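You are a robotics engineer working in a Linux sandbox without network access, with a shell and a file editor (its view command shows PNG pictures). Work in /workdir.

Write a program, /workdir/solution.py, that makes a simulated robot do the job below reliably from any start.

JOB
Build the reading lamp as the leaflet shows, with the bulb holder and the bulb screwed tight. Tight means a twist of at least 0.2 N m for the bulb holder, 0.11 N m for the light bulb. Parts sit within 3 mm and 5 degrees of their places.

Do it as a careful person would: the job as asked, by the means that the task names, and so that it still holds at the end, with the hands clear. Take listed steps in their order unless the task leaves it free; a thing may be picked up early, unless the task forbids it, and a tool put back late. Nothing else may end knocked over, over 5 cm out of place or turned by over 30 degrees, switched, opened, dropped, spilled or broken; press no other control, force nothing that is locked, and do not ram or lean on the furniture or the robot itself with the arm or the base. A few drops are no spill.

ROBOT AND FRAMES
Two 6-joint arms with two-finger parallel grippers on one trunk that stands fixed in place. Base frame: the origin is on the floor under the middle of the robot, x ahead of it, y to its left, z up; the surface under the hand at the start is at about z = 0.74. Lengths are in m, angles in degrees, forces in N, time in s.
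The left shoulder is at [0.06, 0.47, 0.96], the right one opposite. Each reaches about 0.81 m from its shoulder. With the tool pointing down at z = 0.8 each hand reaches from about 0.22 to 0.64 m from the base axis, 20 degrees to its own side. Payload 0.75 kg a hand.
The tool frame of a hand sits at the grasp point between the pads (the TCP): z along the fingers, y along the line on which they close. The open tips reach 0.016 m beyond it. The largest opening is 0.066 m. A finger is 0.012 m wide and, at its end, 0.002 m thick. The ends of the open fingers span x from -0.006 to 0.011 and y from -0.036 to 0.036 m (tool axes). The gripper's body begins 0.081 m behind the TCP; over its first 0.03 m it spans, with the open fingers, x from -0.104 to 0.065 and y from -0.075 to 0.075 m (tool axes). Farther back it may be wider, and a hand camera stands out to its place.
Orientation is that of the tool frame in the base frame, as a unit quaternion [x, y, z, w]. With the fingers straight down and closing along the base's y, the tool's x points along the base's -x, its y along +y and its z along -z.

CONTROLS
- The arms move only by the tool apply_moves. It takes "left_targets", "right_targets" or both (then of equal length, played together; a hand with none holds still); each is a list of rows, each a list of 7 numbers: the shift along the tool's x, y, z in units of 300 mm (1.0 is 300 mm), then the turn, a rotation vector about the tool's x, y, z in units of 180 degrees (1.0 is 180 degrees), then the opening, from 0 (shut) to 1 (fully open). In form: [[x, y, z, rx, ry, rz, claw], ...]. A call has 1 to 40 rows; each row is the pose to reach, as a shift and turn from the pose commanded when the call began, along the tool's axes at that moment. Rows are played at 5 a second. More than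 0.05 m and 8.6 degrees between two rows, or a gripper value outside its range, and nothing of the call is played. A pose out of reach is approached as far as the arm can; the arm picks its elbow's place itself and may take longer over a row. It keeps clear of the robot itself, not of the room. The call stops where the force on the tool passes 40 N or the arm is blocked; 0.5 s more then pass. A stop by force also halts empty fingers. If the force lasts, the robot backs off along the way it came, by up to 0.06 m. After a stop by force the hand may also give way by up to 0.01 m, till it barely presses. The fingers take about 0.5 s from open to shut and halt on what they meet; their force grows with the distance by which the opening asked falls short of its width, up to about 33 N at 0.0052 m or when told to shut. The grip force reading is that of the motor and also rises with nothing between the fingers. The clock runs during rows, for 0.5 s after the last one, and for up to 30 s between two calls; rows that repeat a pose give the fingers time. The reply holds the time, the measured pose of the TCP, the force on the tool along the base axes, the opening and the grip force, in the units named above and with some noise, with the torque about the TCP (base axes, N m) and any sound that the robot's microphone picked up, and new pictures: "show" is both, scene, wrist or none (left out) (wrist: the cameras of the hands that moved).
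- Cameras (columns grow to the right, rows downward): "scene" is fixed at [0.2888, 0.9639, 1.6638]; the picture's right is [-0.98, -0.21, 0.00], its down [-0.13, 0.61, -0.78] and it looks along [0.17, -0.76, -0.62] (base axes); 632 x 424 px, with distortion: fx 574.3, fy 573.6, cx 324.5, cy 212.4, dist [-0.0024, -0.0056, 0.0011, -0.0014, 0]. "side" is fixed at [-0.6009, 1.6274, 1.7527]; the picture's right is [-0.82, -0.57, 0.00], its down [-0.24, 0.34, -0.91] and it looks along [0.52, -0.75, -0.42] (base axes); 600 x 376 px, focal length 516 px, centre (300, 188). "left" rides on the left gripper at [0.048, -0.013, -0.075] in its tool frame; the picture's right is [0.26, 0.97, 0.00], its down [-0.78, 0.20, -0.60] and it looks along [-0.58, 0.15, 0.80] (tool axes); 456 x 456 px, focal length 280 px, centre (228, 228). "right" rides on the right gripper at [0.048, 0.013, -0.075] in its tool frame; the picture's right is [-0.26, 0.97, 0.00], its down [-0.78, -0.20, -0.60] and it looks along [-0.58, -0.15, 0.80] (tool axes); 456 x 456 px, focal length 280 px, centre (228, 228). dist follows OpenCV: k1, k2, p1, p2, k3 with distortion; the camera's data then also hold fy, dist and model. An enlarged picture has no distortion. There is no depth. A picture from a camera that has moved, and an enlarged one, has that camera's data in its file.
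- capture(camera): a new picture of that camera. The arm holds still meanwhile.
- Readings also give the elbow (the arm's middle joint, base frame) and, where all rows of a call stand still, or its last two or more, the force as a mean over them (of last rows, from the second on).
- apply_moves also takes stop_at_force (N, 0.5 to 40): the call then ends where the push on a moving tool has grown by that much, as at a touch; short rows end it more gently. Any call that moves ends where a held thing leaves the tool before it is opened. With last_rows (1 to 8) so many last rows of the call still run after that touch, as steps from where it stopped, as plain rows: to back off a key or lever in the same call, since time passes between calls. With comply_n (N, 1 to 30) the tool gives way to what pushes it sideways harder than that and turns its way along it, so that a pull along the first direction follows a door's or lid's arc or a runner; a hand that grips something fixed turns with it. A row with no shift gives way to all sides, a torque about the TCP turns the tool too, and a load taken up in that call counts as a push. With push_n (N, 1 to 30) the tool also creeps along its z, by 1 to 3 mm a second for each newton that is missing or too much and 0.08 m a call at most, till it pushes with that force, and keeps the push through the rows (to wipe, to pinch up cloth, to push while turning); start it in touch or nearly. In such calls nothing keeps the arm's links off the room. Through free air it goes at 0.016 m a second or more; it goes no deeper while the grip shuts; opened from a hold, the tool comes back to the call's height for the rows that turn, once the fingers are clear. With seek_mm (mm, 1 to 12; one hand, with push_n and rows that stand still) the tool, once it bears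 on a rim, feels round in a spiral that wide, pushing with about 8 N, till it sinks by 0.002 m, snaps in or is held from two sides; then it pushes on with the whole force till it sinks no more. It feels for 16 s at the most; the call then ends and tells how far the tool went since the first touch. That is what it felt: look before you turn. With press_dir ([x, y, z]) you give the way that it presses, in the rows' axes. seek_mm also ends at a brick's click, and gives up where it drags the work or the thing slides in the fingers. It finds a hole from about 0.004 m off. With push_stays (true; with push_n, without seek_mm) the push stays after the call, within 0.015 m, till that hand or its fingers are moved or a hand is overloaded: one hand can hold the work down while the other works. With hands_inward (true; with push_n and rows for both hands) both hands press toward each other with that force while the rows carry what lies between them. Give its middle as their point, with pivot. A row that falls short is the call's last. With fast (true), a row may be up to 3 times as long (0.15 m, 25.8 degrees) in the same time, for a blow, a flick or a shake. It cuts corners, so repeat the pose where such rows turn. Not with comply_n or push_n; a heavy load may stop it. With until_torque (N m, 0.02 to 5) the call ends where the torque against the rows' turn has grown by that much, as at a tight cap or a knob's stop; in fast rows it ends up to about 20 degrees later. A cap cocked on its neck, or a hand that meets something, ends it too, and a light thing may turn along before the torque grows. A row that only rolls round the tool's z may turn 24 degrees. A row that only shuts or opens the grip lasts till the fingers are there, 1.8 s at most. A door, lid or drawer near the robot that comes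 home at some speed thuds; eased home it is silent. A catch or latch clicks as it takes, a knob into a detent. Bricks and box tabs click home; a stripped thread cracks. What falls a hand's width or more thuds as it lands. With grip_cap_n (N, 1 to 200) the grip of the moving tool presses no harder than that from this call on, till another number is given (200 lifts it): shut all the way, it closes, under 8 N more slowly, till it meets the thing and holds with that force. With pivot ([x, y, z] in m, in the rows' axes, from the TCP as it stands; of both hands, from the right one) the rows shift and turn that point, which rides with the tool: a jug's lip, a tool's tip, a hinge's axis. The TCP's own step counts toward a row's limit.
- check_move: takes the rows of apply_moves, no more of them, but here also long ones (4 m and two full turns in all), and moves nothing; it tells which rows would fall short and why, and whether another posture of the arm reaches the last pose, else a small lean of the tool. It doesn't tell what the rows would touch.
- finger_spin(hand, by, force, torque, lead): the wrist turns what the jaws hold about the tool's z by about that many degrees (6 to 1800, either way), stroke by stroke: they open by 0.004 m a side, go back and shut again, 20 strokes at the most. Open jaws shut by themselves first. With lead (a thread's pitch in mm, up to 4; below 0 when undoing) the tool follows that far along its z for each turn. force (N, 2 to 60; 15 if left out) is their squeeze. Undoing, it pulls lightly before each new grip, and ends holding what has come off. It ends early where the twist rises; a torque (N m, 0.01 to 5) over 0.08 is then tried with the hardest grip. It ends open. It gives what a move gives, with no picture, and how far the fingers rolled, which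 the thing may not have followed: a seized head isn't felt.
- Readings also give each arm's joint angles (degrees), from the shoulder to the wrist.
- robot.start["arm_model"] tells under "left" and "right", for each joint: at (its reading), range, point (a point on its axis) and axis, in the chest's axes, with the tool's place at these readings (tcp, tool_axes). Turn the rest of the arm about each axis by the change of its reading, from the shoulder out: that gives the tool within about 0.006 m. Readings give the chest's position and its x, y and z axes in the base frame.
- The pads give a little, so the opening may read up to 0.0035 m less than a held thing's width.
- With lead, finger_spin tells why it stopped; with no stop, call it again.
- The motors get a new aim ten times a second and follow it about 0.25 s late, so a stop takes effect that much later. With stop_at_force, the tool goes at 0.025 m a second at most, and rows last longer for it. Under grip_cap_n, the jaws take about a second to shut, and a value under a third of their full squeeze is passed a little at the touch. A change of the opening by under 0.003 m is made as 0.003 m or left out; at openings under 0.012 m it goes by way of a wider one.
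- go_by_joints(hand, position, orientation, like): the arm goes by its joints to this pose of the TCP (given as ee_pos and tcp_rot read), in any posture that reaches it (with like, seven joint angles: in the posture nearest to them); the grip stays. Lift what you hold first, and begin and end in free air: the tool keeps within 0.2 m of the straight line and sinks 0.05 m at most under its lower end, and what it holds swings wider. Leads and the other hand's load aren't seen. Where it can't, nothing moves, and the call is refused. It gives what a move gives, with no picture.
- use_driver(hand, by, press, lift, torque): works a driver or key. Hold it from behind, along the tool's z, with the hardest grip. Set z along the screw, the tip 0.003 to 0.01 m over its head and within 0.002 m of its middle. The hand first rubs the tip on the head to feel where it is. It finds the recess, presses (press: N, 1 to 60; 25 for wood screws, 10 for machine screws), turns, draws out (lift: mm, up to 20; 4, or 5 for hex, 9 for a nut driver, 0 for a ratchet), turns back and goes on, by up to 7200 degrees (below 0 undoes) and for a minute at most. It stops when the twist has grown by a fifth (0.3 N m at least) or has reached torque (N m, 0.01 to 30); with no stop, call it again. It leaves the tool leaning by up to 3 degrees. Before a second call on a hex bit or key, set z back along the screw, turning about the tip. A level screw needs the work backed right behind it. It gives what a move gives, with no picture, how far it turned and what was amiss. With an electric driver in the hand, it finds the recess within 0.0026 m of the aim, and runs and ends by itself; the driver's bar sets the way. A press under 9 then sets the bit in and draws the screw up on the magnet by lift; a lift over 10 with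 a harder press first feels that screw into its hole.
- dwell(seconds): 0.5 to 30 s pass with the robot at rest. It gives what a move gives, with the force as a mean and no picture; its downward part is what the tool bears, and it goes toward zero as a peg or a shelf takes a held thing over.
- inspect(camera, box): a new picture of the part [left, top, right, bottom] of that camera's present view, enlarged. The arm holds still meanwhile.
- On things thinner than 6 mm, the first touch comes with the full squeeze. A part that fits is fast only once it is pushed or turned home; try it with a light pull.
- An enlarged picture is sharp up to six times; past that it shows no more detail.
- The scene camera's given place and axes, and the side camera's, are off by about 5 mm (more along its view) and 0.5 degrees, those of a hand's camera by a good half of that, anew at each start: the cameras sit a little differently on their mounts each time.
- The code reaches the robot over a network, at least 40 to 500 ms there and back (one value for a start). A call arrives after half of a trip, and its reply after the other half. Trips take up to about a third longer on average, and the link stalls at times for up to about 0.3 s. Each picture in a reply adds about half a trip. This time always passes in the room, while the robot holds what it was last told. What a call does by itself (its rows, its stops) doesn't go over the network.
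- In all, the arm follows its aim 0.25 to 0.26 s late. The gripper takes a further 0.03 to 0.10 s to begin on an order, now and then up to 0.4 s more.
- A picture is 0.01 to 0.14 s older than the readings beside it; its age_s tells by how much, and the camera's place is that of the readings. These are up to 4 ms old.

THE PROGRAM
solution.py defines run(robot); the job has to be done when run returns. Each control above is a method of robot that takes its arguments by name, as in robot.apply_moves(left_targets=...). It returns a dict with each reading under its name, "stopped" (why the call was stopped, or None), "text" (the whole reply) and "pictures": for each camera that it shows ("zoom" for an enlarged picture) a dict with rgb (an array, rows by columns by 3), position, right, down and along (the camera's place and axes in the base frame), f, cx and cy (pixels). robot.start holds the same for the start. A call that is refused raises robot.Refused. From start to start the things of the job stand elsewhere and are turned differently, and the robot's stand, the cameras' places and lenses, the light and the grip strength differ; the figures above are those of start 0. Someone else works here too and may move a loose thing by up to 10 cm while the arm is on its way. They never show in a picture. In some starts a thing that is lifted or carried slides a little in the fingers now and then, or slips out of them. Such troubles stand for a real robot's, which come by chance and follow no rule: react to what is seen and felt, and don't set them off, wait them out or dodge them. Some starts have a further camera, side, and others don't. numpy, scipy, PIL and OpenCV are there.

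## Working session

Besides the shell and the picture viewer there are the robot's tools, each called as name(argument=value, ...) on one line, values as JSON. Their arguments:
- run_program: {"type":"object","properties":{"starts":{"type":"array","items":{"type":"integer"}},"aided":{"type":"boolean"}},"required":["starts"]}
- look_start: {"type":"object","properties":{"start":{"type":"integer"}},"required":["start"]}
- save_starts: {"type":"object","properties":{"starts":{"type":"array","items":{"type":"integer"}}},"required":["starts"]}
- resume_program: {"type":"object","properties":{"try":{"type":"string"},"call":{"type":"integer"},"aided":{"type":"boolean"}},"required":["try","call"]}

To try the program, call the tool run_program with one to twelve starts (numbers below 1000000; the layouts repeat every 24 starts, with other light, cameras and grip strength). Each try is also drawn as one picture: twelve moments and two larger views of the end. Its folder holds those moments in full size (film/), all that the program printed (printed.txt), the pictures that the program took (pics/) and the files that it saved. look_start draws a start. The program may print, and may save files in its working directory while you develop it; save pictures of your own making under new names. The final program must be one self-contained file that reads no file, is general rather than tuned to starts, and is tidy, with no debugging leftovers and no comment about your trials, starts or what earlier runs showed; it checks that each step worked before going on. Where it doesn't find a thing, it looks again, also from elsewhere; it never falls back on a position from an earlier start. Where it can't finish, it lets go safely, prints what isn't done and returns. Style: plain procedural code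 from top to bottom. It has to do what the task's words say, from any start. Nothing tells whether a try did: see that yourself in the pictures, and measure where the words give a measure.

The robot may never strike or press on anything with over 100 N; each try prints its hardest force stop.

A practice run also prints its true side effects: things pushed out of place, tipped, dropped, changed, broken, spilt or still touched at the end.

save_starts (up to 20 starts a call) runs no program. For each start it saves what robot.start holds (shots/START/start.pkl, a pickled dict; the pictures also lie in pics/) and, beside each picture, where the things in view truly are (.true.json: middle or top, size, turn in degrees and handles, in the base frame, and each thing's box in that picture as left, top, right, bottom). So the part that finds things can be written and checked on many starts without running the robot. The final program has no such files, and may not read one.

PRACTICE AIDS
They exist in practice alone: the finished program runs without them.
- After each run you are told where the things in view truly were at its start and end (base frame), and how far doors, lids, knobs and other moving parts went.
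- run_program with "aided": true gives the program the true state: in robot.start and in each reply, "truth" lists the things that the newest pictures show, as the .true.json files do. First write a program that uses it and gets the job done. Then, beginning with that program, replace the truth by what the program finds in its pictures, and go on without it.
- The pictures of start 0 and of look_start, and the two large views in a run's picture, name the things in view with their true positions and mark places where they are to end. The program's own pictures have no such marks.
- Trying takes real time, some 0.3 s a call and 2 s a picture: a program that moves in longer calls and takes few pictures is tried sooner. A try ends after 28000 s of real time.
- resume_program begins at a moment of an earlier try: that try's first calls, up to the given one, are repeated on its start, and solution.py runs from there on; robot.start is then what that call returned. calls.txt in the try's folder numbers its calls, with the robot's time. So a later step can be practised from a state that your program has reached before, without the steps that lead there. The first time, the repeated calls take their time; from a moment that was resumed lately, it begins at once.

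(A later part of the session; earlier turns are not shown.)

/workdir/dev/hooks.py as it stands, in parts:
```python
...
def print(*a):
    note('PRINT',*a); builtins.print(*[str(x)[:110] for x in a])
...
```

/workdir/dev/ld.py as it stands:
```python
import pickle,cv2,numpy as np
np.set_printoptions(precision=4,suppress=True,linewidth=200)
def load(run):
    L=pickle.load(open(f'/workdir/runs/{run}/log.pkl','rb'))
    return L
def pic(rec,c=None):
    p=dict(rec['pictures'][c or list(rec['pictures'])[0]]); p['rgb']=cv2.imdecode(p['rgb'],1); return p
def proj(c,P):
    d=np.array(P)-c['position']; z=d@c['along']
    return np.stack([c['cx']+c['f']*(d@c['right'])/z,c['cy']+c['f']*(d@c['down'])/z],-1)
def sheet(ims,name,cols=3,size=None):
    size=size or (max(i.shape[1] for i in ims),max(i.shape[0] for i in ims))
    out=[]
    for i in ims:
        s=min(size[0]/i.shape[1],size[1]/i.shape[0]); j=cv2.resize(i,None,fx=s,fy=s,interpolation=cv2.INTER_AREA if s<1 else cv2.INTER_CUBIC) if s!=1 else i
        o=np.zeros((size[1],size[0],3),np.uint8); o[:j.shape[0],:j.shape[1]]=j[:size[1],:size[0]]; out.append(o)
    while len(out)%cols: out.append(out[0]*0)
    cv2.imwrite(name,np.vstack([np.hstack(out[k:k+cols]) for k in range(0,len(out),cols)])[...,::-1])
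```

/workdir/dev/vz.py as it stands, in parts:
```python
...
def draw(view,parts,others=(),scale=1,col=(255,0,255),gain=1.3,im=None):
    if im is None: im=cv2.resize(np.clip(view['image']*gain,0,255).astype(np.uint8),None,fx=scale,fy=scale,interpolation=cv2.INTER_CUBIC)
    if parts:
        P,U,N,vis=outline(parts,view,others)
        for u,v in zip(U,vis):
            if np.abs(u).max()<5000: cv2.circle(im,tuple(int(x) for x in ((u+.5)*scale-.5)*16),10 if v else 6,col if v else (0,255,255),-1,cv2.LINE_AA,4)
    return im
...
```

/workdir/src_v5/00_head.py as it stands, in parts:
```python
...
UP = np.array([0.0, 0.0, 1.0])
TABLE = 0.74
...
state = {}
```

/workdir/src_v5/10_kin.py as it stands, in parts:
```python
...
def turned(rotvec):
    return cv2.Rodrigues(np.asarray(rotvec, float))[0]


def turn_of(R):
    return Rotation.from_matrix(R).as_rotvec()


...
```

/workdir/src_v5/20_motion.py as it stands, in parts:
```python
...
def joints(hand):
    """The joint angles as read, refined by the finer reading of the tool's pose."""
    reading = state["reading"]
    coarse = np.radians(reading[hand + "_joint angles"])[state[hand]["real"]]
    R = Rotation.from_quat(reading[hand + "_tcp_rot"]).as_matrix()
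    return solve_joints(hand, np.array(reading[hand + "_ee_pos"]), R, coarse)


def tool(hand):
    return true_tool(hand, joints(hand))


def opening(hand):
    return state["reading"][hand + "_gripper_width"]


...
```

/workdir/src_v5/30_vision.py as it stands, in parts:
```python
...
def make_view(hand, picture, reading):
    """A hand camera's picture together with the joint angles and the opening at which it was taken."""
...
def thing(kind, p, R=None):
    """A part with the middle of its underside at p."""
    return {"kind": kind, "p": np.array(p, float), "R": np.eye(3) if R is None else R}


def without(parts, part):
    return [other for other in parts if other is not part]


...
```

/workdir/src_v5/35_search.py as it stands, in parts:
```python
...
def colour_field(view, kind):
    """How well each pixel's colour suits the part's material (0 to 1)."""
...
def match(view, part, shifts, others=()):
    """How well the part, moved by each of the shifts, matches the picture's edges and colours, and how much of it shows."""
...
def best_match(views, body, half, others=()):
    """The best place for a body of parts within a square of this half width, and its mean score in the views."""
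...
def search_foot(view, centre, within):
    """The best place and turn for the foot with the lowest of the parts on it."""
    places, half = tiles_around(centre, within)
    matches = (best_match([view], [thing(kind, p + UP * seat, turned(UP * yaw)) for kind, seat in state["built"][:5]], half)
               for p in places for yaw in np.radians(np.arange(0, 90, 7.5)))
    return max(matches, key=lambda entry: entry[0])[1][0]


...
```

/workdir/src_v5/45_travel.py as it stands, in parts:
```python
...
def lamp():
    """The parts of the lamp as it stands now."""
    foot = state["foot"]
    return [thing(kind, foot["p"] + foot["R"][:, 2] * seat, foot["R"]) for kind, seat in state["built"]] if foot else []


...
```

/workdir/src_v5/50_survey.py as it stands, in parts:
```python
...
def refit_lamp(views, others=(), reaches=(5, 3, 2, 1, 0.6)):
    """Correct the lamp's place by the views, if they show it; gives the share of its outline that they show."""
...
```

```bash
cd /workdir; cut -c1-200 runs/041_start105/notes.txt; for s in 101 102 103 106 107 108 111; do echo "=== $s"; grep -B4 -A9 PRINT runs/041_start$s/notes.txt | cut -c1-200 | head -48; done
```

```text
  #16 left [0.1417 0.327 ] [-0.01  0.08 -0.13  0.93 -0.66  1.51] [-0.0006 -0.0035 -0.0034  0.0028  0.0025  0.0034 -0.0001  0.0004 -0.0006] 6
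  #16 left [0.1521 0.35  ] [ 0.    0.06 -0.1   0.92 -0.67  1.51] [-0.0006 -0.0035 -0.0034  0.0028  0.0026  0.0034 -0.0001  0.0004 -0.0006] 6
  #33 right [0.3343 0.5367] [ 0.   -0.34  0.12 -2.26 -3.95 -0.31] [-0.0032  0.0028  0.0008 -0.0028  0.0002 -0.0007  0.0011  0.0006 -0.0003] 5
  #33 right [0.326  0.5679] [-0.   -0.34  0.13 -2.26 -3.95 -0.3 ] [-0.0032  0.0028  0.0008 -0.0028  0.0001 -0.0007  0.0011  0.0006 -0.0003] 5
  #36 lamp found [ 0.5651 -0.042   0.7416]
  #38 lamp found [ 0.5655 -0.042   0.7405]
  #41 lamp [0.8101601004600525, 0.8113959431648254] [-0.0018  0.0014  0.0021]
  #51 lamp found [ 0.3295 -0.1093  0.7468]
  #53 lamp not found
  #55 lamp not found
  #57 lamp not found
  #59 lamp not found
  #61 lamp not found
  #64 lamp [0.11066630482673645, 0.4244905114173889] [-0.0179  0.0193 -0.0034]
  #72 lamp found [ 0.3283 -0.1017  0.7451]
  #74 lamp not found
  #76 lamp not found
  #78 lamp not found
  #80 lamp not found
  #82 lamp not found
  #85 lamp [0.12397585809230804, 0.42121216654777527] [-0.0183  0.0139 -0.002 ]
  #93 lamp found [ 0.3252 -0.1009  0.745 ]
  #95 lamp not found
  #97 lamp not found
  #99 lamp not found
  #101 lamp not found
  #103 lamp not found
  #106 lamp [0.13238641619682312, 0.4291061460971832] [-0.0182  0.014  -0.0021]
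  #114 lamp found [ 0.3272 -0.1028  0.746 ]
  #116 lamp not found
  #118 lamp not found
  #120 lamp not found
  #122 lamp not found
  #124 lamp not found
  #127 lamp [0.12873999774456024, 0.4367233216762543] [-0.0222  0.0154 -0.0028]
  #135 lamp found [ 0.326  -0.1028  0.7461]
  #137 lamp not found
  #139 lamp not found
  #141 lamp not found
  #143 lamp not found
  #145 lamp not found
  #148 lamp [0.12568604946136475, 0.4260845184326172] [-0.0199  0.0146 -0.0031]
  #156 lamp found [ 0.3271 -0.1054  0.7464]
  #158 lamp not found
  #160 lamp not found
  #162 lamp not found
  #164 lamp not found
  #166 lamp not found
  #169 lamp [0.11326234042644501, 0.3241659998893738] [-0.0169  0.0172 -0.003 ]
  #169 PRINT Again, as the lamp is no longer where it was seen.
  #171 PRINT Looking again, as the foot could not be brought within reach.
  #171 MISHAP collar empty 0.066 [ 0.2876 -0.1596  0.9582] t 403.0
  #174 TRUE {'name': 'brass collar', 'centre': [0.58, 0.171, 0.752], 'yaw': -3.0, 'tilt': 0, 'foot_top_z': [0.746, 0.758]}
  #174 TRUE {'name': 'lamp foot', 'centre': [0.278, -0.087, 0.823], 'yaw': -79.0, 'tilt': 0, 'foot_top_z': [0.74, 0.907]}
  #176 lamp not found
  #178 lamp not found
  #180 lamp not found
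  #182 lamp not found
  #184 lamp not found
  #186 lamp not found
  #186 PRINT Looking again, as the foot cannot be found.
  #186 MISHAP collar empty 0.066 [ 0.4013 -0.1381  0.9969] t 493.2
  #189 TRUE {'name': 'brass collar', 'centre': [0.58, 0.171, 0.752], 'yaw': -3.0, 'tilt': 0, 'foot_top_z': [0.746, 0.758]}
  #189 TRUE {'name': 'lamp foot', 'centre': [0.278, -0.087, 0.823], 'yaw': -79.0, 'tilt': 0, 'foot_top_z': [0.74, 0.907]}
  #191 lamp not found
  #193 lamp not found
  #195 lamp not found
  #197 lamp not found
  #199 lamp not found
  #201 lamp not found
  #201 PRINT Stopped, as the foot cannot be found. Not done: collar, ball, ring, drum, ring, cone, dish, holder, bulb, sleeve, shade.
  #201 MISHAP collar empty 0.066 [0.2998 0.3803 1.0805] t 596.9
  #204 TRUE {'name': 'brass collar', 'centre': [0.58, 0.171, 0.752], 'yaw': -3.0, 'tilt': 0, 'foot_top_z': [0.746, 0.758]}
  #204 TRUE {'name': 'lamp foot', 'centre': [0.278, -0.087, 0.823], 'yaw': -79.0, 'tilt': 0, 'foot_top_z': [0.74, 0.907]}
  #205 MISHAP collar empty 0.066 [ 0.4003 -0.1399  0.9989] t 615.4
  #208 TRUE {'name': 'brass collar', 'centre': [0.58, 0.171, 0.752], 'yaw': -3.0, 'tilt': 0, 'foot_top_z': [0.746, 0.758]}
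  #208 TRUE {'name': 'lamp foot', 'centre': [0.278, -0.087, 0.823], 'yaw': -79.0, 'tilt': 0, 'foot_top_z': [0.74, 0.907]}
=== 101
  #121 on lamp ball 0.6303 [-0.0003 -0.0002 -0.0002] [-0.1624  0.1245]
  #121 ===== ring
  #125 refit ring 0.8679 [0.4716 0.1741 0.7457] [ 0.0001 -0.     -0.0003] [0. 0. 1.]
  #127 refit ring 0.4527 [0.4716 0.1741 0.7457] [ 0. -0. -0.] [0. 0. 1.]
  #132 PRINT Looking again, as the ring is not in the fingers.
  #132 MISHAP ring held 0.0 [0.4704 0.1751 0.7663] t 307.8
  #136 TRUE {'name': 'brass ring', 'centre': [0.555, 0.209, 0.751], 'yaw': -3.0, 'tilt': 0, 'foot_top_z': [0.746, 0.756]}
  #136 TRUE {'name': 'brass ring', 'centre': [0.569, 0.264, 0.751], 'yaw': -1.0, 'tilt': 0, 'foot_top_z': [0.746, 0.756]}
  #136 TRUE {'name': 'lamp foot', 'centre': [0.307, -0.097, 0.823], 'yaw': -73.0, 'tilt': 0, 'foot_top_z': [0.74, 0.907]}
  #138 found ring [0.4704 0.1751 0.746 ] [0.5587 0.2064 0.746 ]
  #138 lost 0.839 [0.573  0.2618 0.746 ] [0. 0. 1.]
  #142 studied ring [(0.82, array([ 0., -0.,  1.]))] 0.82
  #144 refit ring 0.8484 [0.5739 0.2622 0.7458] [ 0.0005  0.0002 -0.0004] [0. 0. 1.]
  #146 refit ring 0.8507 [0.5738 0.2622 0.746 ] [-0.      0.      0.0002] [0. 0. 1.]
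--
  #695 TRUE {'name': 'lamp foot', 'centre': [0.305, -0.102, 0.823], 'yaw': -73.0, 'tilt': 0, 'foot_top_z': [0.74, 0.907]}
  #697 lamp found [ 0.3089 -0.1049  0.7379]
  #699 lamp found [ 0.3088 -0.1052  0.7375]
  #699 on lamp shade 0.7261 [-0.0015 -0.0007  0.0016] [ 0.0831 -0.5511]
  #700 PRINT The lamp is built.
=== 102
  #421 regrip 0.6842 [ 0.2958 -0.0895  0.8969] [-0.0007 -0.0002  0.0008] [-0.2361  0.103 ]
  #442 stroke [-0.06  0.06 -0.02 -0.02 -0.01 -0.04 -0.03  0.01  0.   -0.03  0.   -0.04 -0.03  0.01  0.01 -0.03  0.03] 0.0 [-0.0006  0.002  -0.0006]
  #447 regrip 0.7129 [ 0.296  -0.0897  0.8962] [ 0.0002 -0.0002  0.0007] [-0.4146 -0.146 ]
  #459 [stopped] apply_moves stopped in row 2 (right hand): the force on the tool passed its limit at 40 N (the readings are from after the stop); the commanded pose is now the measured one
  #459 PRINT Looking again, as the right arm stopped in row 2 (right hand): the force on the tool passed its limit at 40 N (the readings are from after the stop); the commanded pose is now the measure
  #459 MISHAP holder held 0.0249 [ 0.2952 -0.0898  0.9305] t 1009.7
  #463 TRUE {'name': 'bulb holder', 'centre': [0.304, -0.089, 0.912], 'yaw': 56.0, 'tilt': 0, 'foot_top_z': [0.895, 0.929]}
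  #463 TRUE {'name': 'lamp foot', 'centre': [0.304, -0.089, 0.823], 'yaw': -61.0, 'tilt': 0, 'foot_top_z': [0.74, 0.907]}
  #465 lamp found [ 0.2975 -0.0896  0.7384]
  #467 lamp found [ 0.2975 -0.0897  0.7381]
  #467 on lamp holder 0.7645 [ 0.     -0.0004  0.0011] [-0.1708 -0.2288]
  #470 regrip 0.7577 [ 0.2957 -0.0904  0.8957] [-0.0013 -0.0009  0.0014] [-0.9202  0.3663]
  #476 stroke [0.16 0.25 0.28 0.26] -0.0001 [ 0.0002 -0.0001 -0.0004]
  #477 screwed holder 0.26 0.04 0.1572
--
  #698 TRUE {'name': 'lamp foot', 'centre': [0.305, -0.091, 0.823], 'yaw': -62.0, 'tilt': 0, 'foot_top_z': [0.74, 0.907]}
  #700 lamp found [ 0.2978 -0.0917  0.7376]
  #702 lamp found [ 0.2977 -0.0916  0.7386]
  #702 on lamp shade 0.7879 [-0.0011 -0.0024  0.0016] [ 0.0013 -0.0226]
  #703 PRINT The lamp is built.
=== 103
  #119 on lamp ball 0.7193 [ 0.0006  0.0001 -0.0004] [-0.1643  0.1569]
  #119 ===== ring
  #123 refit ring 0.8596 [0.4811 0.1795 0.7456] [ 0.0013 -0.0005 -0.0004] [-0. -0.  1.]
  #125 refit ring 0.7087 [0.4809 0.1796 0.746 ] [-0.0002  0.0001  0.0003] [ 0. -0.  1.]
  #129 PRINT Looking again, as the ring is not in the fingers.
  #129 MISHAP ring held 0.0 [0.4789 0.1804 0.766 ] t 294.9
  #133 TRUE {'name': 'brass ring', 'centre': [0.541, 0.235, 0.751], 'yaw': 10.0, 'tilt': 0, 'foot_top_z': [0.746, 0.756]}
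  #133 TRUE {'name': 'brass ring', 'centre': [0.553, 0.289, 0.751], 'yaw': 10.0, 'tilt': 0, 'foot_top_z': [0.746, 0.756]}
  #133 TRUE {'name': 'lamp foot', 'centre': [0.296, -0.088, 0.823], 'yaw': -66.0, 'tilt': 0, 'foot_top_z': [0.74, 0.907]}
  #135 found ring [0.4789 0.1804 0.746 ] [0.5503 0.2304 0.746 ]
  #135 lost 0.8234 [0.5646 0.284  0.746 ] [0. 0. 1.]
  #139 studied ring [(0.73, array([-0.,  0.,  1.]))] 0.7334
  #141 refit ring 0.8399 [0.5655 0.2844 0.745 ] [ 0.0009  0.0004 -0.0002] [-0.  0.  1.]
  #143 refit ring 0.8143 [0.5651 0.2844 0.7456] [-0.0004 -0.      0.0006] [0. 0. 1.]
--
  #729 TRUE {'name': 'lamp foot', 'centre': [0.289, -0.09, 0.823], 'yaw': -63.0, 'tilt': 0, 'foot_top_z': [0.74, 0.907]}
  #731 lamp found [ 0.2936 -0.0889  0.7396]
  #733 lamp found [ 0.2943 -0.0899  0.7377]
  #733 on lamp shade 0.7756 [-0.0026 -0.0014  0.0031] [ 0.0478 -0.849 ]
  #734 PRINT The lamp is built.
=== 106
  #33 right [0.2927 0.6428] [-0.   -0.17 -0.44  6.34 -1.75  3.81] [-0.0015 -0.0002  0.0003  0.0035 -0.0013  0.0027 -0.0007  0.0012  0.0003] 5
  #36 lamp found [0.5529 0.0021 0.7393]
  #38 lamp found [0.5534 0.0023 0.7384]
  #41 lamp [0.8381368517875671, 0.8381368517875671] [-0.0009 -0.0015  0.0022]
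  #45 PRINT Again, as the right arm fell short.
  #49 lamp found [ 0.3048 -0.0811  0.7384]
  #51 lamp found [ 0.3052 -0.081   0.7373]
  #54 lamp found [ 0.3029 -0.1066  0.7313]
  #56 lamp found [ 0.3034 -0.1053  0.7328]
  #56 ===== collar
  #60 refit collar 0.9131 [0.5862 0.1858 0.7453] [ 0.0002 -0.0006 -0.0007] [-0. -0.  1.]
  #62 refit collar 0.8265 [0.5859 0.186  0.7457] [-0.0002  0.0002  0.0004] [ 0. -0.  1.]
  #69 held collar 0.7702 [ 0.0009  0.0001 -0.0007] tilt [-0.0416 -0.4756] 0.0504
  #72 held collar 0.7951 [-0.0005  0.0009 -0.0003] tilt [-0.1719 -1.0153] 0.0504
--
  #671 TRUE {'name': 'lamp foot', 'centre': [0.307, -0.096, 0.823], 'yaw': -102.0, 'tilt': 0, 'foot_top_z': [0.74, 0.907]}
  #673 lamp found [ 0.3204 -0.0885  0.7366]
  #675 lamp found [ 0.3202 -0.0886  0.7383]
  #675 on lamp shade 0.7291 [-0.0017 -0.0026  0.0017] [0.0994 0.0125]
  #676 PRINT The lamp is built.
=== 107
  #243 ===== dish
  #247 refit dish 0.5733 [ 0.453  -0.3495  0.7463] [-0.0004 -0.0003  0.0003] [-0. -0.  1.]
  #249 refit dish 0.5766 [ 0.4529 -0.3495  0.7466] [-0.0001 -0.      0.0003] [-0. -0.  1.]
  #261 [stopped] apply_moves stopped in row 8 (right hand): the held thing left the tool; the commanded pose is now the measured one
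  #261 PRINT Looking again, as the right arm stopped in row 8 (right hand): the held thing left the tool; the commanded pose is now the measured one.
  #261 MISHAP dish held 0.0 [ 0.452  -0.3497  0.7976] t 569.8
  #265 TRUE {'name': 'brass dish', 'centre': [0.455, -0.347, 0.753], 'yaw': 6.0, 'tilt': 0, 'foot_top_z': [0.746, 0.76]}
  #265 TRUE {'name': 'lamp foot', 'centre': [0.296, -0.086, 0.823], 'yaw': -96.0, 'tilt': 0, 'foot_top_z': [0.74, 0.907]}
  #267 lost 0.6355 [ 0.452  -0.3497  0.746 ] [0. 0. 1.]
  #271 studied dish [(0.63, array([-0.,  0.,  1.]))] 0.632
  #273 refit dish 0.5851 [ 0.4526 -0.3504  0.7466] [-0.0007  0.      0.0002] [-0. -0.  1.]
  #275 refit dish 0.5523 [ 0.4525 -0.3504  0.7472] [-0.0002 -0.0001  0.0007] [-0.  0.  1.]
  #283 held dish 0.4627 [ 0.0003  0.0003 -0.0008] tilt [-0.0238  0.2131] 0.0571
  #286 held dish 0.5316 [-0.0004 -0.0005  0.0008] tilt [1.4601 0.9715] 0.0571
--
  #693 TRUE {'name': 'lamp foot', 'centre': [0.297, -0.088, 0.823], 'yaw': -97.0, 'tilt': 0, 'foot_top_z': [0.74, 0.907]}
  #695 lamp found [ 0.2975 -0.0881  0.7345]
  #697 lamp found [ 0.2972 -0.0879  0.7381]
  #697 on lamp shade 0.7875 [-0.0015 -0.0026  0.0017] [0.1199 0.2462]
  #698 PRINT The lamp is built.
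=== 108
  #158 on lamp ring 0.7681 [-0.0007  0.0001 -0.0002] [-0.3087  0.2003]
  #158 ===== drum
  #162 refit drum 0.7209 [0.6606 0.2095 0.7464] [ 0.0004 -0.0009  0.0004] [0. 0. 1.]
  #164 refit drum 0.4037 [0.6606 0.2095 0.7465] [-0.  0.  0.] [0. 0. 1.]
  #173 PRINT Looking again, as the drum is not in the fingers.
  #173 MISHAP drum held 0.0 [0.6591 0.2093 0.7746] t 396.7
  #177 TRUE {'name': 'marble drum', 'centre': [0.656, 0.267, 0.759], 'yaw': 6.0, 'tilt': 0, 'foot_top_z': [0.746, 0.771]}
  #177 TRUE {'name': 'lamp foot', 'centre': [0.284, -0.078, 0.823], 'yaw': -70.0, 'tilt': 0, 'foot_top_z': [0.74, 0.907]}
  #179 found drum [0.6591 0.2093 0.746 ] [0.6548 0.273  0.746 ]
  #179 lost 0.7734 [0.6548 0.273  0.746 ] [0. 0. 1.]
  #183 studied drum [(0.71, array([0., 0., 1.])), (0.33, array([ 0.76,  0.52, -0.39])), (0.33, array([-0.76, -0.52,  0.39])), (0.31, array([ 0.97, -0.01, -0.25]))] 0.7134
  #185 refit drum 0.7347 [0.6567 0.2714 0.7462] [ 0.0007 -0.0005 -0.0002] [0. 0. 1.]
  #187 refit drum 0.6126 [0.6574 0.2714 0.7453] [ 0.0007 -0.     -0.0009] [0. 0. 1.]
  #194 held drum 0.7111 [-0.0005  0.0009  0.0004] tilt [0.3282 0.0909] 0.0432
--
  #713 TRUE {'name': 'lamp foot', 'centre': [0.292, -0.087, 0.823], 'yaw': -80.0, 'tilt': 0, 'foot_top_z': [0.74, 0.907]}
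  #715 lamp found [ 0.2881 -0.0855  0.7403]
  #717 lamp found [ 0.2882 -0.0846  0.7387]
  #717 on lamp shade 0.6894 [-0.0009 -0.0026  0.0033] [ 0.0522 -0.3466]
  #718 PRINT The lamp is built.
=== 111
  #57 lamp found [ 0.2732 -0.0937  0.739 ]
  #57 ===== collar
  #61 refit collar 0.9061 [0.553  0.1744 0.7455] [ 0.0005 -0.0003 -0.0005] [ 0. -0.  1.]
  #63 refit collar 0.4935 [0.5529 0.1744 0.7455] [-0.  0.  0.] [ 0. -0.  1.]
  #71 PRINT Looking again, as the collar is not in the fingers.
  #71 MISHAP collar held 0.0 [0.5495 0.1755 0.7659] t 210.0
  #75 TRUE {'name': 'brass collar', 'centre': [0.586, 0.156, 0.752], 'yaw': 4.0, 'tilt': 0, 'foot_top_z': [0.746, 0.758]}
  #75 TRUE {'name': 'lamp foot', 'centre': [0.292, -0.087, 0.823], 'yaw': -55.0, 'tilt': 0, 'foot_top_z': [0.74, 0.907]}
  #77 lost 0.8223 [0.5829 0.1588 0.746 ] [0. 0. 1.]
  #81 studied collar [(0.88, array([ 0., -0.,  1.]))] 0.8761
  #83 refit collar 0.8981 [0.5827 0.1591 0.7453] [ 0.0001  0.0002 -0.0002] [ 0. -0.  1.]
  #85 refit collar 0.7934 [0.5824 0.1592 0.7458] [-0.0003  0.0001  0.0005] [ 0. -0.  1.]
  #93 held collar 0.7661 [ 0.0004 -0.001  -0.    ] tilt [ 0.0033 -0.2376] 0.0508
  #96 held collar 0.8297 [-0.0013  0.0007 -0.0009] tilt [ 0.2878 -0.8011] 0.0508
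--
  #127 held ball 0.7238 [-0.0024  0.001  -0.001 ] tilt [ 3.3344 -4.428 ] 0.042
  #127 lamp [0.9055450558662415, 0.1940348893404007] [ 0.0003 -0.0003 -0.001 ]
  #129 held ball 0.6641 [0.0002 0.004  0.0015] tilt [  5.0803 -15.1171] 0.042
  #129 lamp 0.7172 [ 0.2913 -0.0886  0.9046] [ 0.248  -0.2326]
  #129 PRINT Looking again, as the ball has swung in the fingers.
  #129 MISHAP ball held 0.042 [ 0.2913 -0.0841  0.9673] t 313.1
  #130 TRUE {'name': 'cherry ball', 'centre': [0.294, -0.088, 0.958], 'yaw': -47.0, 'tilt': 6, 'foot_top_z': [0.937, 0.978]}
  #130 TRUE {'name': 'lamp foot', 'centre': [0.292, -0.087, 0.823], 'yaw': -55.0, 'tilt': 0, 'foot_top_z': [0.74, 0.907]}
  #133 lamp found [ 0.2923 -0.0846  0.7356]
  #135 lamp found [ 0.2915 -0.0847  0.7373]
  #136 upright 51.9419 51.9419 [[48. 39. 93. -4. -6. -2.]
 [48. 50. 73. -4. 25. -2.]]
  #143 held ball 0.6701 [ 0.0044 -0.0037  0.0095] tilt [-2.1961 -1.3863] 0.0395
  #146 held ball 0.7086 [-0.0017  0.0015 -0.0002] tilt [ 2.0227 -5.7374] 0.0395
--
  #698 TRUE {'name': 'lamp foot', 'centre': [0.291, -0.089, 0.823], 'yaw': -55.0, 'tilt': 0, 'foot_top_z': [0.74, 0.907]}
  #700 lamp found [ 0.2908 -0.0865  0.7369]
  #702 lamp found [ 0.2909 -0.0868  0.7377]
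  #702 on lamp shade 0.763 [-0.0012 -0.0022  0.0011] [ 0.3781 -0.0713]
  #703 PRINT The lamp is built.
```

```bash
cd /workdir/dev; cat ov.py; cat sh.py; cat t40.py; python3 sh.py 041_start105 36 38 51 53 55 57 59 61 64
```

```text
# ov.py run n1 n2 ... : pictures with the outlines of what the program believed after that call
from vz import *
run=sys.argv[1]; L={r['n']:r for r in load(run)}; state['solids']={}
ims=[]
for n in map(int,sys.argv[2:]):
    r=L[n]; state.update(r['state']); state['reading']=r; h=r['args']['camera']
    v=make_view(h,pic(r),r); parts=lamp()+state['loose']
    if state[h].get('held') is not None and opening(h)<.064 and r[h+'_grip_force']>5: parts.append(held_part(h))
    im=draw(v,parts,scale=456/v['image'].shape[0],gain=1.5); cv2.putText(im,str(n),(5,25),0,.8,(255,0,0),2); ims.append(im)
sheet(ims,'a.png',cols=min(3,len(ims)),size=(456,456))
# sh.py run n1 n2 ... : sheet of the pictures of these calls
from ld import *
import sys
L={r['n']:r for r in load(sys.argv[1])}
ns=[int(x) for x in sys.argv[2:]]
ims=[np.clip(pic(L[n])['rgb']*1.3,0,255).astype(np.uint8) for n in ns]
for i,n in zip(ims,ns): cv2.putText(i,str(n),(5,25),0,.8,(255,0,0),2)
sheet(ims,'a.png',cols=min(len(ns),3),size=(420,420))
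# spot_lamp on all logged carry views
from vz import *
import re
for run in sys.argv[1:]:
    L={r['n']:r for r in load(run)}; state['solids']={}
    ns=[int(m.group(1)) for m in re.finditer(r'#(\d+) lamp [\d.]+ \[[^\]]*\]\n',open(f'../runs/{run}/notes.txt').read())]
    out=[]
    def nt(*a):
        if a[0]=='lamp': out.append('%.2f/%.2f(%d)'%(*a[1],np.linalg.norm(a[2])*1000))
    G['note']=nt
    first=[r['n'] for r in L.values() if r['tag']=='capture' and r['args']['camera']=='right' and L[r['n']-1]['tag']=='apply_moves' and len(r['state']['built'])==2]
    for n in first+ns:
        r=L[n]; h=r['args']['camera']; state.update(r['state']); state['foot']=L[n-1]['state']['foot']; state['reading']=r
        try: spot_lamp(make_view(h,pic(r),r),[held_part(h)] if state[h]['held'] else [])
        except Trouble: out[-1]+='!'
    print(run,*out,flush=True)
```

View /workdir/dev/a.png

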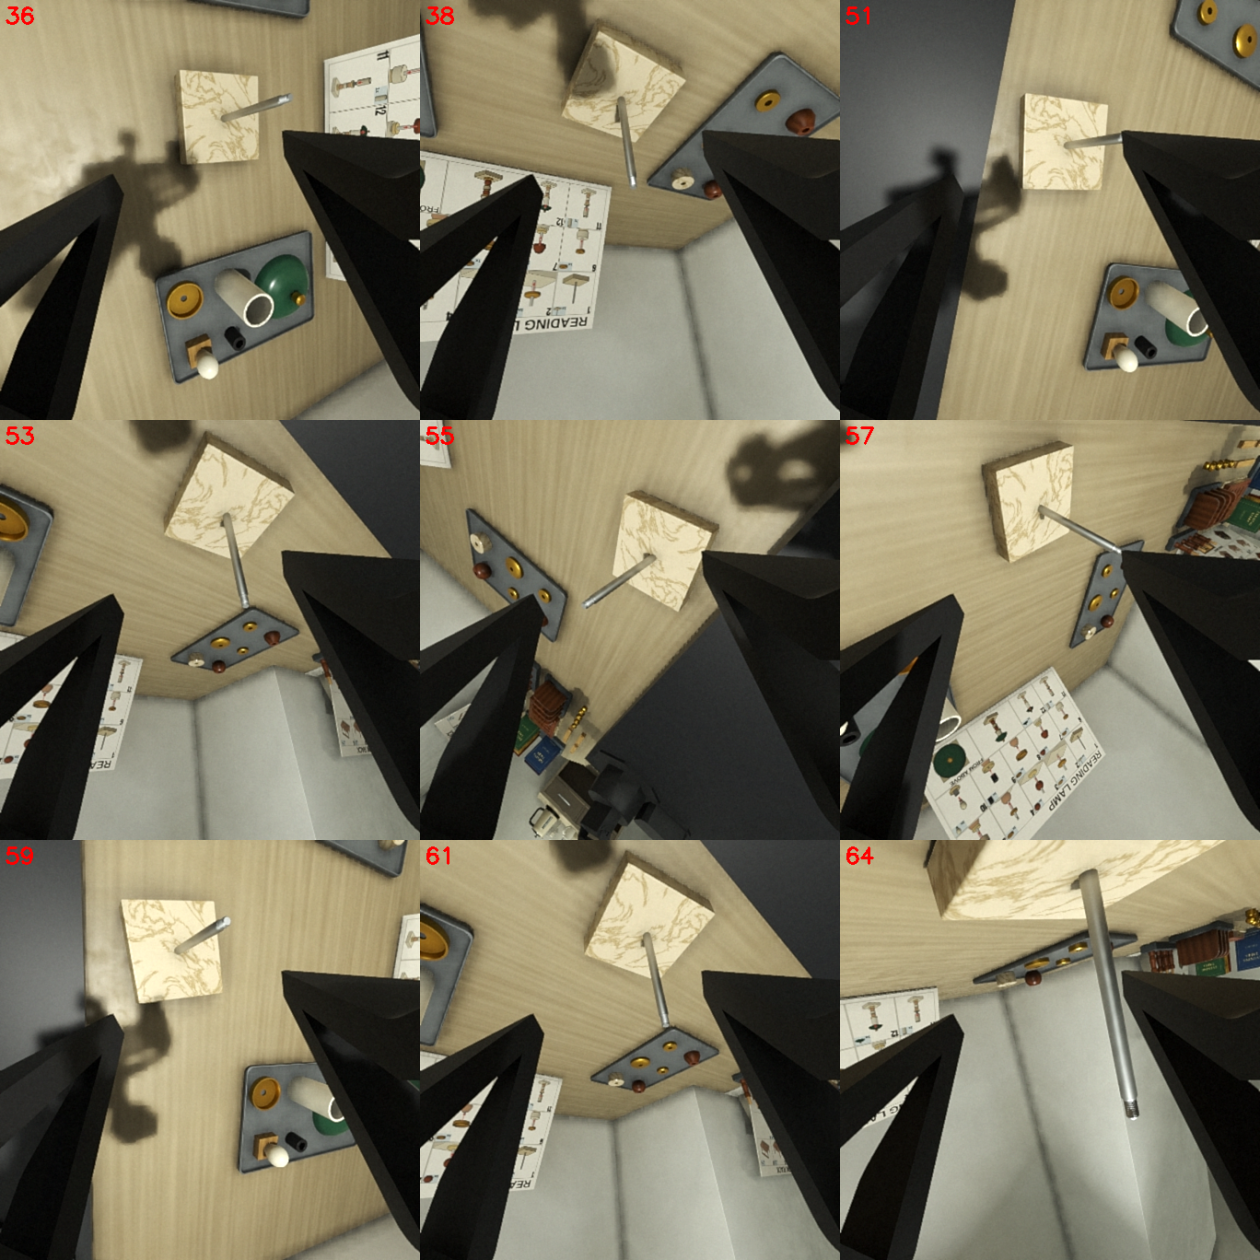

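```bash
cd /workdir/dev; cat vz.py; cat > t43.py <<'E'
from vz import *
run='041_start105'; L={r['n']:r for r in load(run)}; state['solids']={}
ims=[]
for n in (51,53,59,176):
    r=L[n]; state.update(L[n-1]['state']); state['reading']=r; v=make_view('right',pic(r),r)
    c=np.r_[L[48]['state']['foot']['p'][:2],TABLE] if n==51 else np.array([.295,-.09,TABLE])
    print(n,c,state['right']['tint'])
    for within in (.025,.15):
        f=search_foot(v,c,within); state['foot']=f; print(' ',within,f['p'],np.degrees(turn_of(f['R'])[2]),best_match([v],lamp(),0)[0],[match(v,p,np.zeros((1,3)),without(lamp(),p)) for p in lamp()])
        s=refit_lamp([v],[],(12,8,5,3,2)); print('    ',s,state['foot']['p'],refit_lamp([v],[]))
    ims.append(draw(v,lamp(),scale=1,gain=1)); 
    ims.append((np.dstack([colour_field(v,'slab'),colour_field(v,'rod'),colour_field(v,'rod')])*255).astype(np.uint8))
sheet(ims,'a.png',cols=4,size=(400,400))
E
python3 t43.py
```

```text
import sys,glob,pickle,cv2,numpy as np
from ld import load,pic,sheet
G=globals()
for f in sorted(glob.glob('/workdir/src/[0-9]*.py')): exec(compile(open(f).read(),f,'exec'),G)
NAMES={'brass collar':'collar','cherry ball':'ball','brass ring':'ring','marble drum':'drum','cherry cone':'cone','brass dish':'dish','bulb holder':'holder','light bulb':'bulb','opal sleeve':'sleeve','lamp shade':'shade','lamp foot':'rod'}
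def setup(s):
    st=pickle.load(open(f'/workdir/shots/{s%24}/start.pkl','rb')) if isinstance(s,int) else s
    state['solids']={}
    for h in HANDS: state[h]=load_arm(st,h)
    return st
def truths(T):
    out=[]
    for t in T:
        if t['name'] in NAMES:
            out.append(thing(NAMES[t['name']],t['centre'][:2]+[t['foot_top_z'][0]],turned([0,0,np.radians(t['yaw'])]) if t['name']=='lamp foot' else None))
    out+=[thing('slab',t['p'],t['R']) for t in out if t['kind']=='rod']
    return out
def draw(view,parts,others=(),scale=1,col=(255,0,255),gain=1.3,im=None):
    if im is None: im=cv2.resize(np.clip(view['image']*gain,0,255).astype(np.uint8),None,fx=scale,fy=scale,interpolation=cv2.INTER_CUBIC)
    if parts:
        P,U,N,vis=outline(parts,view,others)
        for u,v in zip(U,vis):
            if np.abs(u).max()<5000: cv2.circle(im,tuple(int(x) for x in ((u+.5)*scale-.5)*16),10 if v else 6,col if v else (0,255,255),-1,cv2.LINE_AA,4)
    return im
def note(*a): pass
51 [ 0.5637 -0.0406  0.74  ] [0.0597 0.2149 4.8237]
  0.025 [ 0.5512 -0.0638  0.74  ] 45.0 0.01543031747958774 [(array([0.]), 0.0), (array([0.0401]), np.float64(0.4230769230769231))]
     0.07377149909734726 [ 0.5512 -0.0638  0.74  ] 0.07669591903686523
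  0.15 [ 0.5512 -0.0638  0.74  ] 45.0 0.01543031747958774 [(array([0.]), 0.0), (array([0.0401]), np.float64(0.4230769230769231))]
     0.07377149909734726 [ 0.5512 -0.0638  0.74  ] 0.07669591903686523
53 [ 0.295 -0.09   0.74 ] [0.0597 0.2149 4.8237]
  0.025 [ 0.3004 -0.0936  0.74  ] 7.499999999999999 0.652842959455909 [(array([0.5327]), np.float64(1.0)), (array([0.7745]), np.float64(0.9871794871794872))]
     0.8074209690093994 [ 0.3016 -0.0926  0.7393] 0.7905916571617126
  0.15 [ 0.3004 -0.0936  0.74  ] 7.499999999999999 0.652842959455909 [(array([0.5327]), np.float64(1.0)), (array([0.7745]), np.float64(0.9871794871794872))]
     0.8074209690093994 [ 0.3016 -0.0926  0.7393] 0.7905916571617126
59 [ 0.295 -0.09   0.74 ] [0.0597 0.2149 4.8237]
  0.025 [ 0.3021 -0.0918  0.74  ] 7.499999999999999 0.6785785024591345 [(array([0.611]), np.float64(1.0)), (array([0.7484]), np.float64(0.9692307692307692))]
     0.8797475099563599 [ 0.3022 -0.091   0.7392] 0.8855383992195129
  0.15 [ 0.3021 -0.0918  0.74  ] 7.499999999999999 0.6785785024591345 [(array([0.611]), np.float64(1.0)), (array([0.7484]), np.float64(0.9692307692307692))]
     0.8797475099563599 [ 0.3022 -0.091   0.7392] 0.8855383992195129
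176 [ 0.295 -0.09   0.74 ] [0.0597 0.2149 4.8237]
  0.025 [ 0.27  -0.115  0.74 ] 0.0 0.0 [(array([0.]), 0.0), (array([0.]), 0.0)]
     0.18489305675029755 [ 0.27  -0.115  0.74 ] 0.1968432515859604
  0.15 [ 0.37   -0.1043  0.74  ] 0.0 0.0003265674058387584 [(array([0.]), 0.0), (array([0.0005]), np.float64(0.7307692307692307))]
     0.3100859820842743 [ 0.3763 -0.1094  0.7393] 0.29842156171798706
```

View /workdir/dev/a.png

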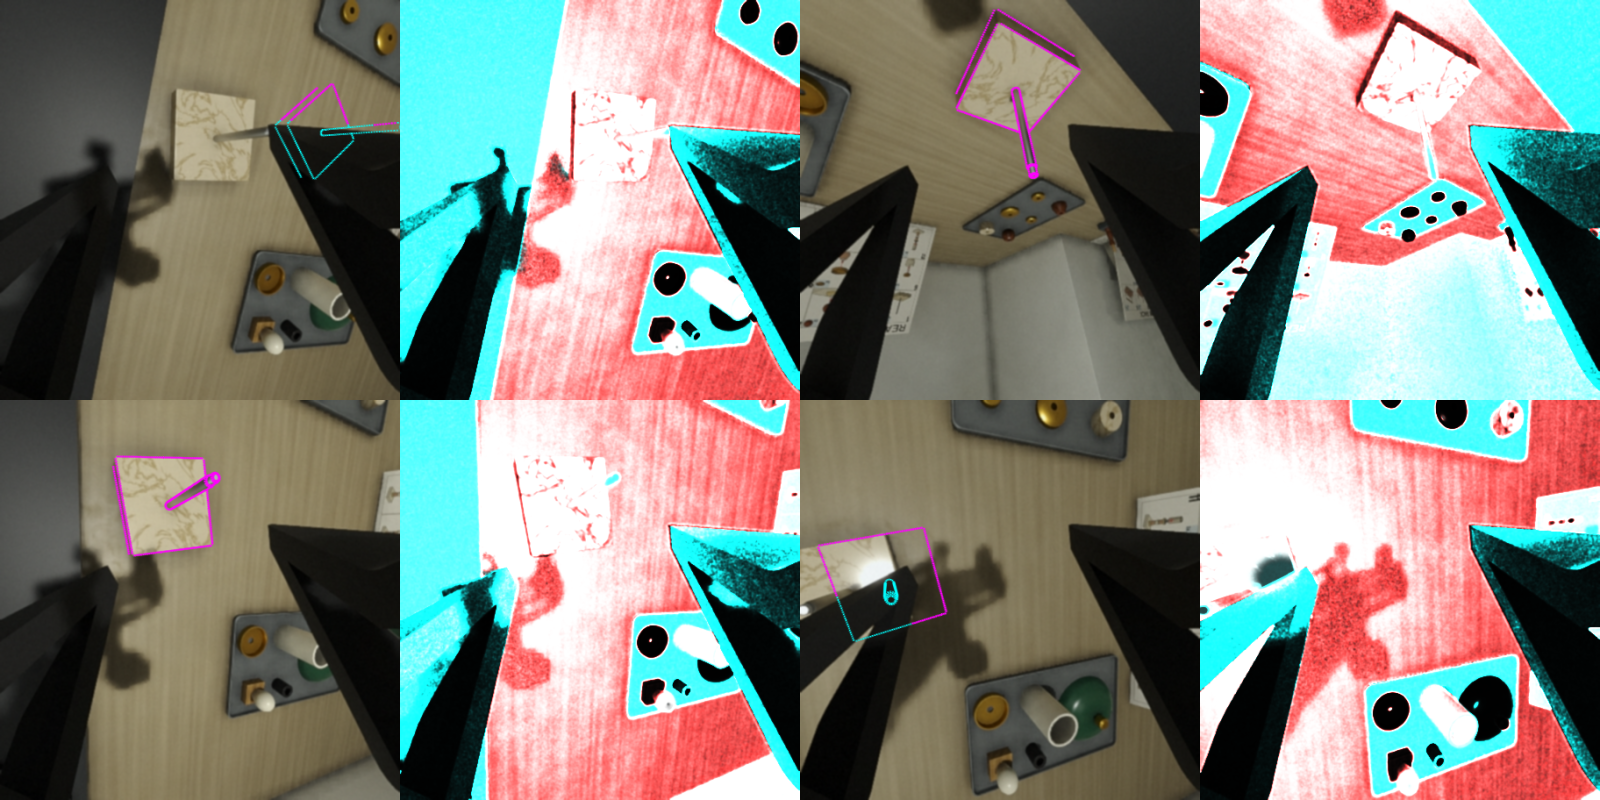

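```bash
cd /workdir/dev; cat > t44.py <<'E'
from vz import *
import time
run='041_start105'; L={r['n']:r for r in load(run)}; state['solids']={}
for n in range(42,52):
    r=L[n]; state.update(r['state']); state['reading']=r; print(n,r['tag'],tool('right')[0].round(4),opening('right'),r['right_wrist_force'],state['foot']['p'].round(4),[t['centre'] for t in r.get('truth',[]) if t['name']=='lamp foot'])
r=L[51]; state.update(L[50]['state']); state['reading']=r; v=make_view('right',pic(r),r); c=state['foot']['p'].copy()
for within in (.025,.15):
    t=time.time(); f=search_foot(v,c,within); state['foot']=f; print(' ',within,f['p'],np.degrees(turn_of(f['R'])[2]),best_match([v],lamp(),0)[0],[match(v,p,np.zeros((1,3)),without(lamp(),p)) for p in lamp()],time.time()-t)
    s=refit_lamp([v],[],(12,8,5,3,2)); print('    ',s,state['foot']['p'],refit_lamp([v],[]))
    cv2.imwrite('a.png',draw(v,lamp(),scale=2,gain=1)[...,::-1]) if within<.1 else 0
state['foot']=thing('rod',[.302,-.091,.74],turned(UP*np.radians(10))); print(best_match([v],lamp(),.01)[0],[match(v,p,np.zeros((1,3)),without(lamp(),p)) for p in lamp()], refit_lamp([v],[],(12,8,5,3,2)),state['foot']['p'])
E
python3 t44.py
```

```text
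42 apply_moves [ 0.5664 -0.0366  0.8047] 0.066 [-0.3, -2.0, -0.8] [ 0.5637 -0.0406  0.7426] [[0.548, -0.036, 0.823]]
43 apply_moves [ 0.5687 -0.0381  0.8058] 0.066 [1.8, 2.4, -1.9] [ 0.5637 -0.0406  0.7426] [[0.548, -0.036, 0.823]]
44 apply_moves [ 0.5683 -0.0376  0.8058] 0.0065 [3.3, 2.7, 0.0] [ 0.5637 -0.0406  0.7426] [[0.548, -0.036, 0.823]]
45 apply_moves [ 0.3231 -0.0798  0.7966] 0.0076 [7.3, 3.8, -10.8] [ 0.5637 -0.0406  0.7426] [[0.308, -0.077, 0.823]]
46 apply_moves [ 0.3003 -0.0846  0.7972] 0.0073 [5.7, 2.6, -6.1] [ 0.5637 -0.0406  0.7426] [[0.285, -0.082, 0.823]]
47 apply_moves [ 0.3013 -0.0891  0.797 ] 0.0073 [4.5, 6.0, -3.8] [ 0.5637 -0.0406  0.7426] [[0.285, -0.087, 0.823]]
48 apply_moves [ 0.3016 -0.0886  0.7983] 0.0655 [3.6, 3.1, -7.2] [ 0.5637 -0.0406  0.7426] [[0.285, -0.087, 0.823]]
49 apply_moves [ 0.3011 -0.0877  0.9622] 0.0655 [1.4, 3.9, 1.5] [ 0.3013 -0.0891  0.74  ] [[0.285, -0.087, 0.823]]
50 go_by_joints [ 0.2105 -0.1568  1.0198] 0.0655 [-0.1, 1.4, -5.8] [ 0.3013 -0.0891  0.74  ] [[0.285, -0.087, 0.823]]
51 capture [ 0.2105 -0.1568  1.0198] 0.0655 [-0.1, 1.4, -5.8] [ 0.3295 -0.1093  0.7468] [[0.285, -0.087, 0.823]]
  0.025 [ 0.3245 -0.1106  0.74  ] 0.0 0.3374036229930005 [(array([0.3975]), np.float64(0.8756476683937824)), (array([0.2831]), np.float64(0.9692307692307692))] 0.481386661529541
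     0.6030257344245911 [ 0.3298 -0.1092  0.7456] 0.5832533240318298
  0.15 [ 0.3406 -0.107   0.74  ] 7.499999999999999 0.631666953643286 [(array([0.6585]), np.float64(0.6269430051813472)), (array([0.6146]), np.float64(0.9846153846153847))] 12.6820068359375
     0.7847826480865479 [ 0.3384 -0.1084  0.7469] 0.7695416808128357
0.07055161171414603 [(array([0.0331]), np.float64(1.0)), (array([0.]), np.float64(0.9846153846153847))] 0.18228764832019806 [ 0.302 -0.091  0.74 ]
```

View /workdir/dev/a.png

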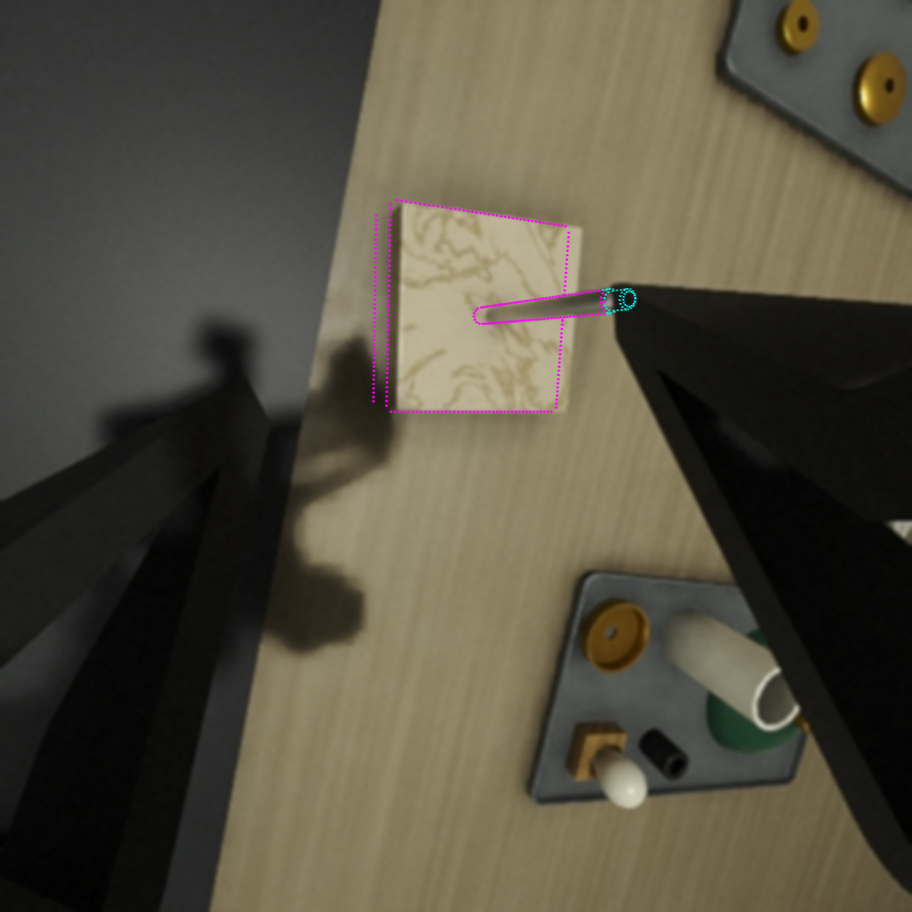

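```bash
cd /workdir/dev; cat > t45.py <<'E'
from vz import *
run='041_start105'; L={r['n']:r for r in load(run)}; state['solids']={}
for n in (36,38,51,53,55,57,59,72,93):
    r=L[n]; state.update(r['state']); state['reading']=r; v=make_view('right',pic(r),r)
    print(n,r['right_joint angles'],np.degrees(v['q']).round(1),np.degrees(joints('right')).round(1),L[n-1]['right_joint angles'],L[n-1]['args'].get('like'),pic(r).get('age_s'))
print(state['right']['range']*57.3)
E
python3 t45.py
```

```text
36 [48.0, 9.2, 0.0, 91.0, -2.5, 48.9, 128.0] [ 48.1   8.9  91.6  -2.6  48.5 128.2] [ 47.9   9.2  91.1  -2.4  48.9 127.9] [48.0, 9.2, 0.0, 91.0, -2.5, 48.9, 128.0] [47.9199903381562, 10.190316380644768, 0.0, 90.64355574693072, -2.1949235972705794, 48.530682525923226, 127.95581266788729] 0.024
38 [42.2, 13.9, 0.0, 85.4, 1.2, 59.1, 3.0] [42.3 14.  85.2  1.1 59.2  2.8] [42.2 14.  85.4  1.2 59.1  3. ] [42.2, 13.9, 0.0, 85.4, 1.2, 59.1, 3.0] [42.04763314952812, 15.081959177574962, 0.0, 84.86527970246479, 1.3521322423412445, 59.29198796509354, 2.3776041848524603] 0.026
51 [67.1, -21.0, 0.0, 125.9, -5.1, 45.9, 133.3] [ 67.3 -21.2 126.3  -5.2  45.8 133.6] [ 67.  -21.  126.   -5.   45.9 133.3] [67.1, -21.0, 0.0, 125.9, -5.1, 45.9, 133.3] [67.21856477389136, -21.71674629941343, 0.0, 125.47757137999473, -5.867964871311053, 46.05440364372922, 134.16899511470132] 0.024
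53 [57.1, -24.0, 0.0, 128.7, 0.2, 54.9, 5.3] [ 57.2 -23.9 128.6   0.1  54.9   5.5] [ 57.  -24.  128.7   0.2  54.9   5.3] [57.1, -24.0, 0.0, 128.7, 0.2, 54.9, 5.3] [56.72990455900585, -24.715537979026156, 0.0, 128.9526942698065, 0.36488612806659637, 55.044460196026506, 4.618430153187465] 0.048
55 [69.4, -25.5, 0.0, 133.1, -27.1, 53.4, -43.2] [ 70.1 -25.2 132.9 -27.6  53.6 -42.5] [ 69.3 -25.5 133.2 -27.1  53.3 -43.3] [69.4, -25.5, 0.0, 133.1, -27.1, 53.4, -43.2] [69.725505602989, -26.28664553642651, 0.0, 133.70340868280238, -27.88085596064562, 53.25594677309966, -43.07182471425004] 0.023
57 [15.8, -36.7, 0.0, 147.9, 50.5, 60.1, -26.3] [ 15.8 -36.7 147.9  50.6  60.  -26.2] [ 15.8 -36.7 147.8  50.5  60.1 -26.2] [15.8, -36.7, 0.0, 147.9, 50.5, 60.1, -26.3] [15.502987743806205, -37.21379907556009, 0.0, 148.305665940762, 51.29229924498731, 60.30929182009181, -26.22831167498366] 0.041
59 [62.8, -22.6, 0.0, 126.2, -5.7, 46.2, 134.2] [ 63.  -22.8 126.5  -6.   46.  134.5] [ 62.7 -22.6 126.2  -5.7  46.2 134.1] [62.8, -22.6, 0.0, 126.2, -5.7, 46.2, 134.2] [62.83392354702576, -21.846038650167458, 0.0, 125.58122656516497, -5.886188644082862, 46.08346676881187, 134.2019970692254] 0.041
72 [67.0, -18.5, 0.0, 123.9, -5.0, 45.6, 133.0] [ 67.2 -18.7 124.2  -5.2  45.4 133.3] [ 66.9 -18.5 123.8  -4.9  45.6 132.8] [67.0, -18.5, 0.0, 123.9, -5.0, 45.6, 133.0] [66.98321539565502, -19.38635260787096, 0.0, 123.55802740073626, -5.545478885075488, 45.58533380305202, 133.58870694059263] 0.027
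93 [67.2, -18.7, 0.0, 124.1, -4.6, 45.4, 132.6] [ 67.3 -18.9 124.5  -4.7  45.3 132.9] [ 67.1 -18.7 124.1  -4.5  45.4 132.5] [67.2, -18.7, 0.0, 124.1, -4.6, 45.4, 132.6] [67.43649598992997, -19.510883759448458, 0.0, 123.6630692006221, -5.562440168704905, 45.607773305667166, 133.61904787427196] 0.036
[[-175.0129  175.0129]
 [-104.0077   70.0052]
 [   2.0001  178.0131]
 [-175.0129  175.0129]
 [-105.0077  126.0093]
 [-175.0129  175.0129]]
```

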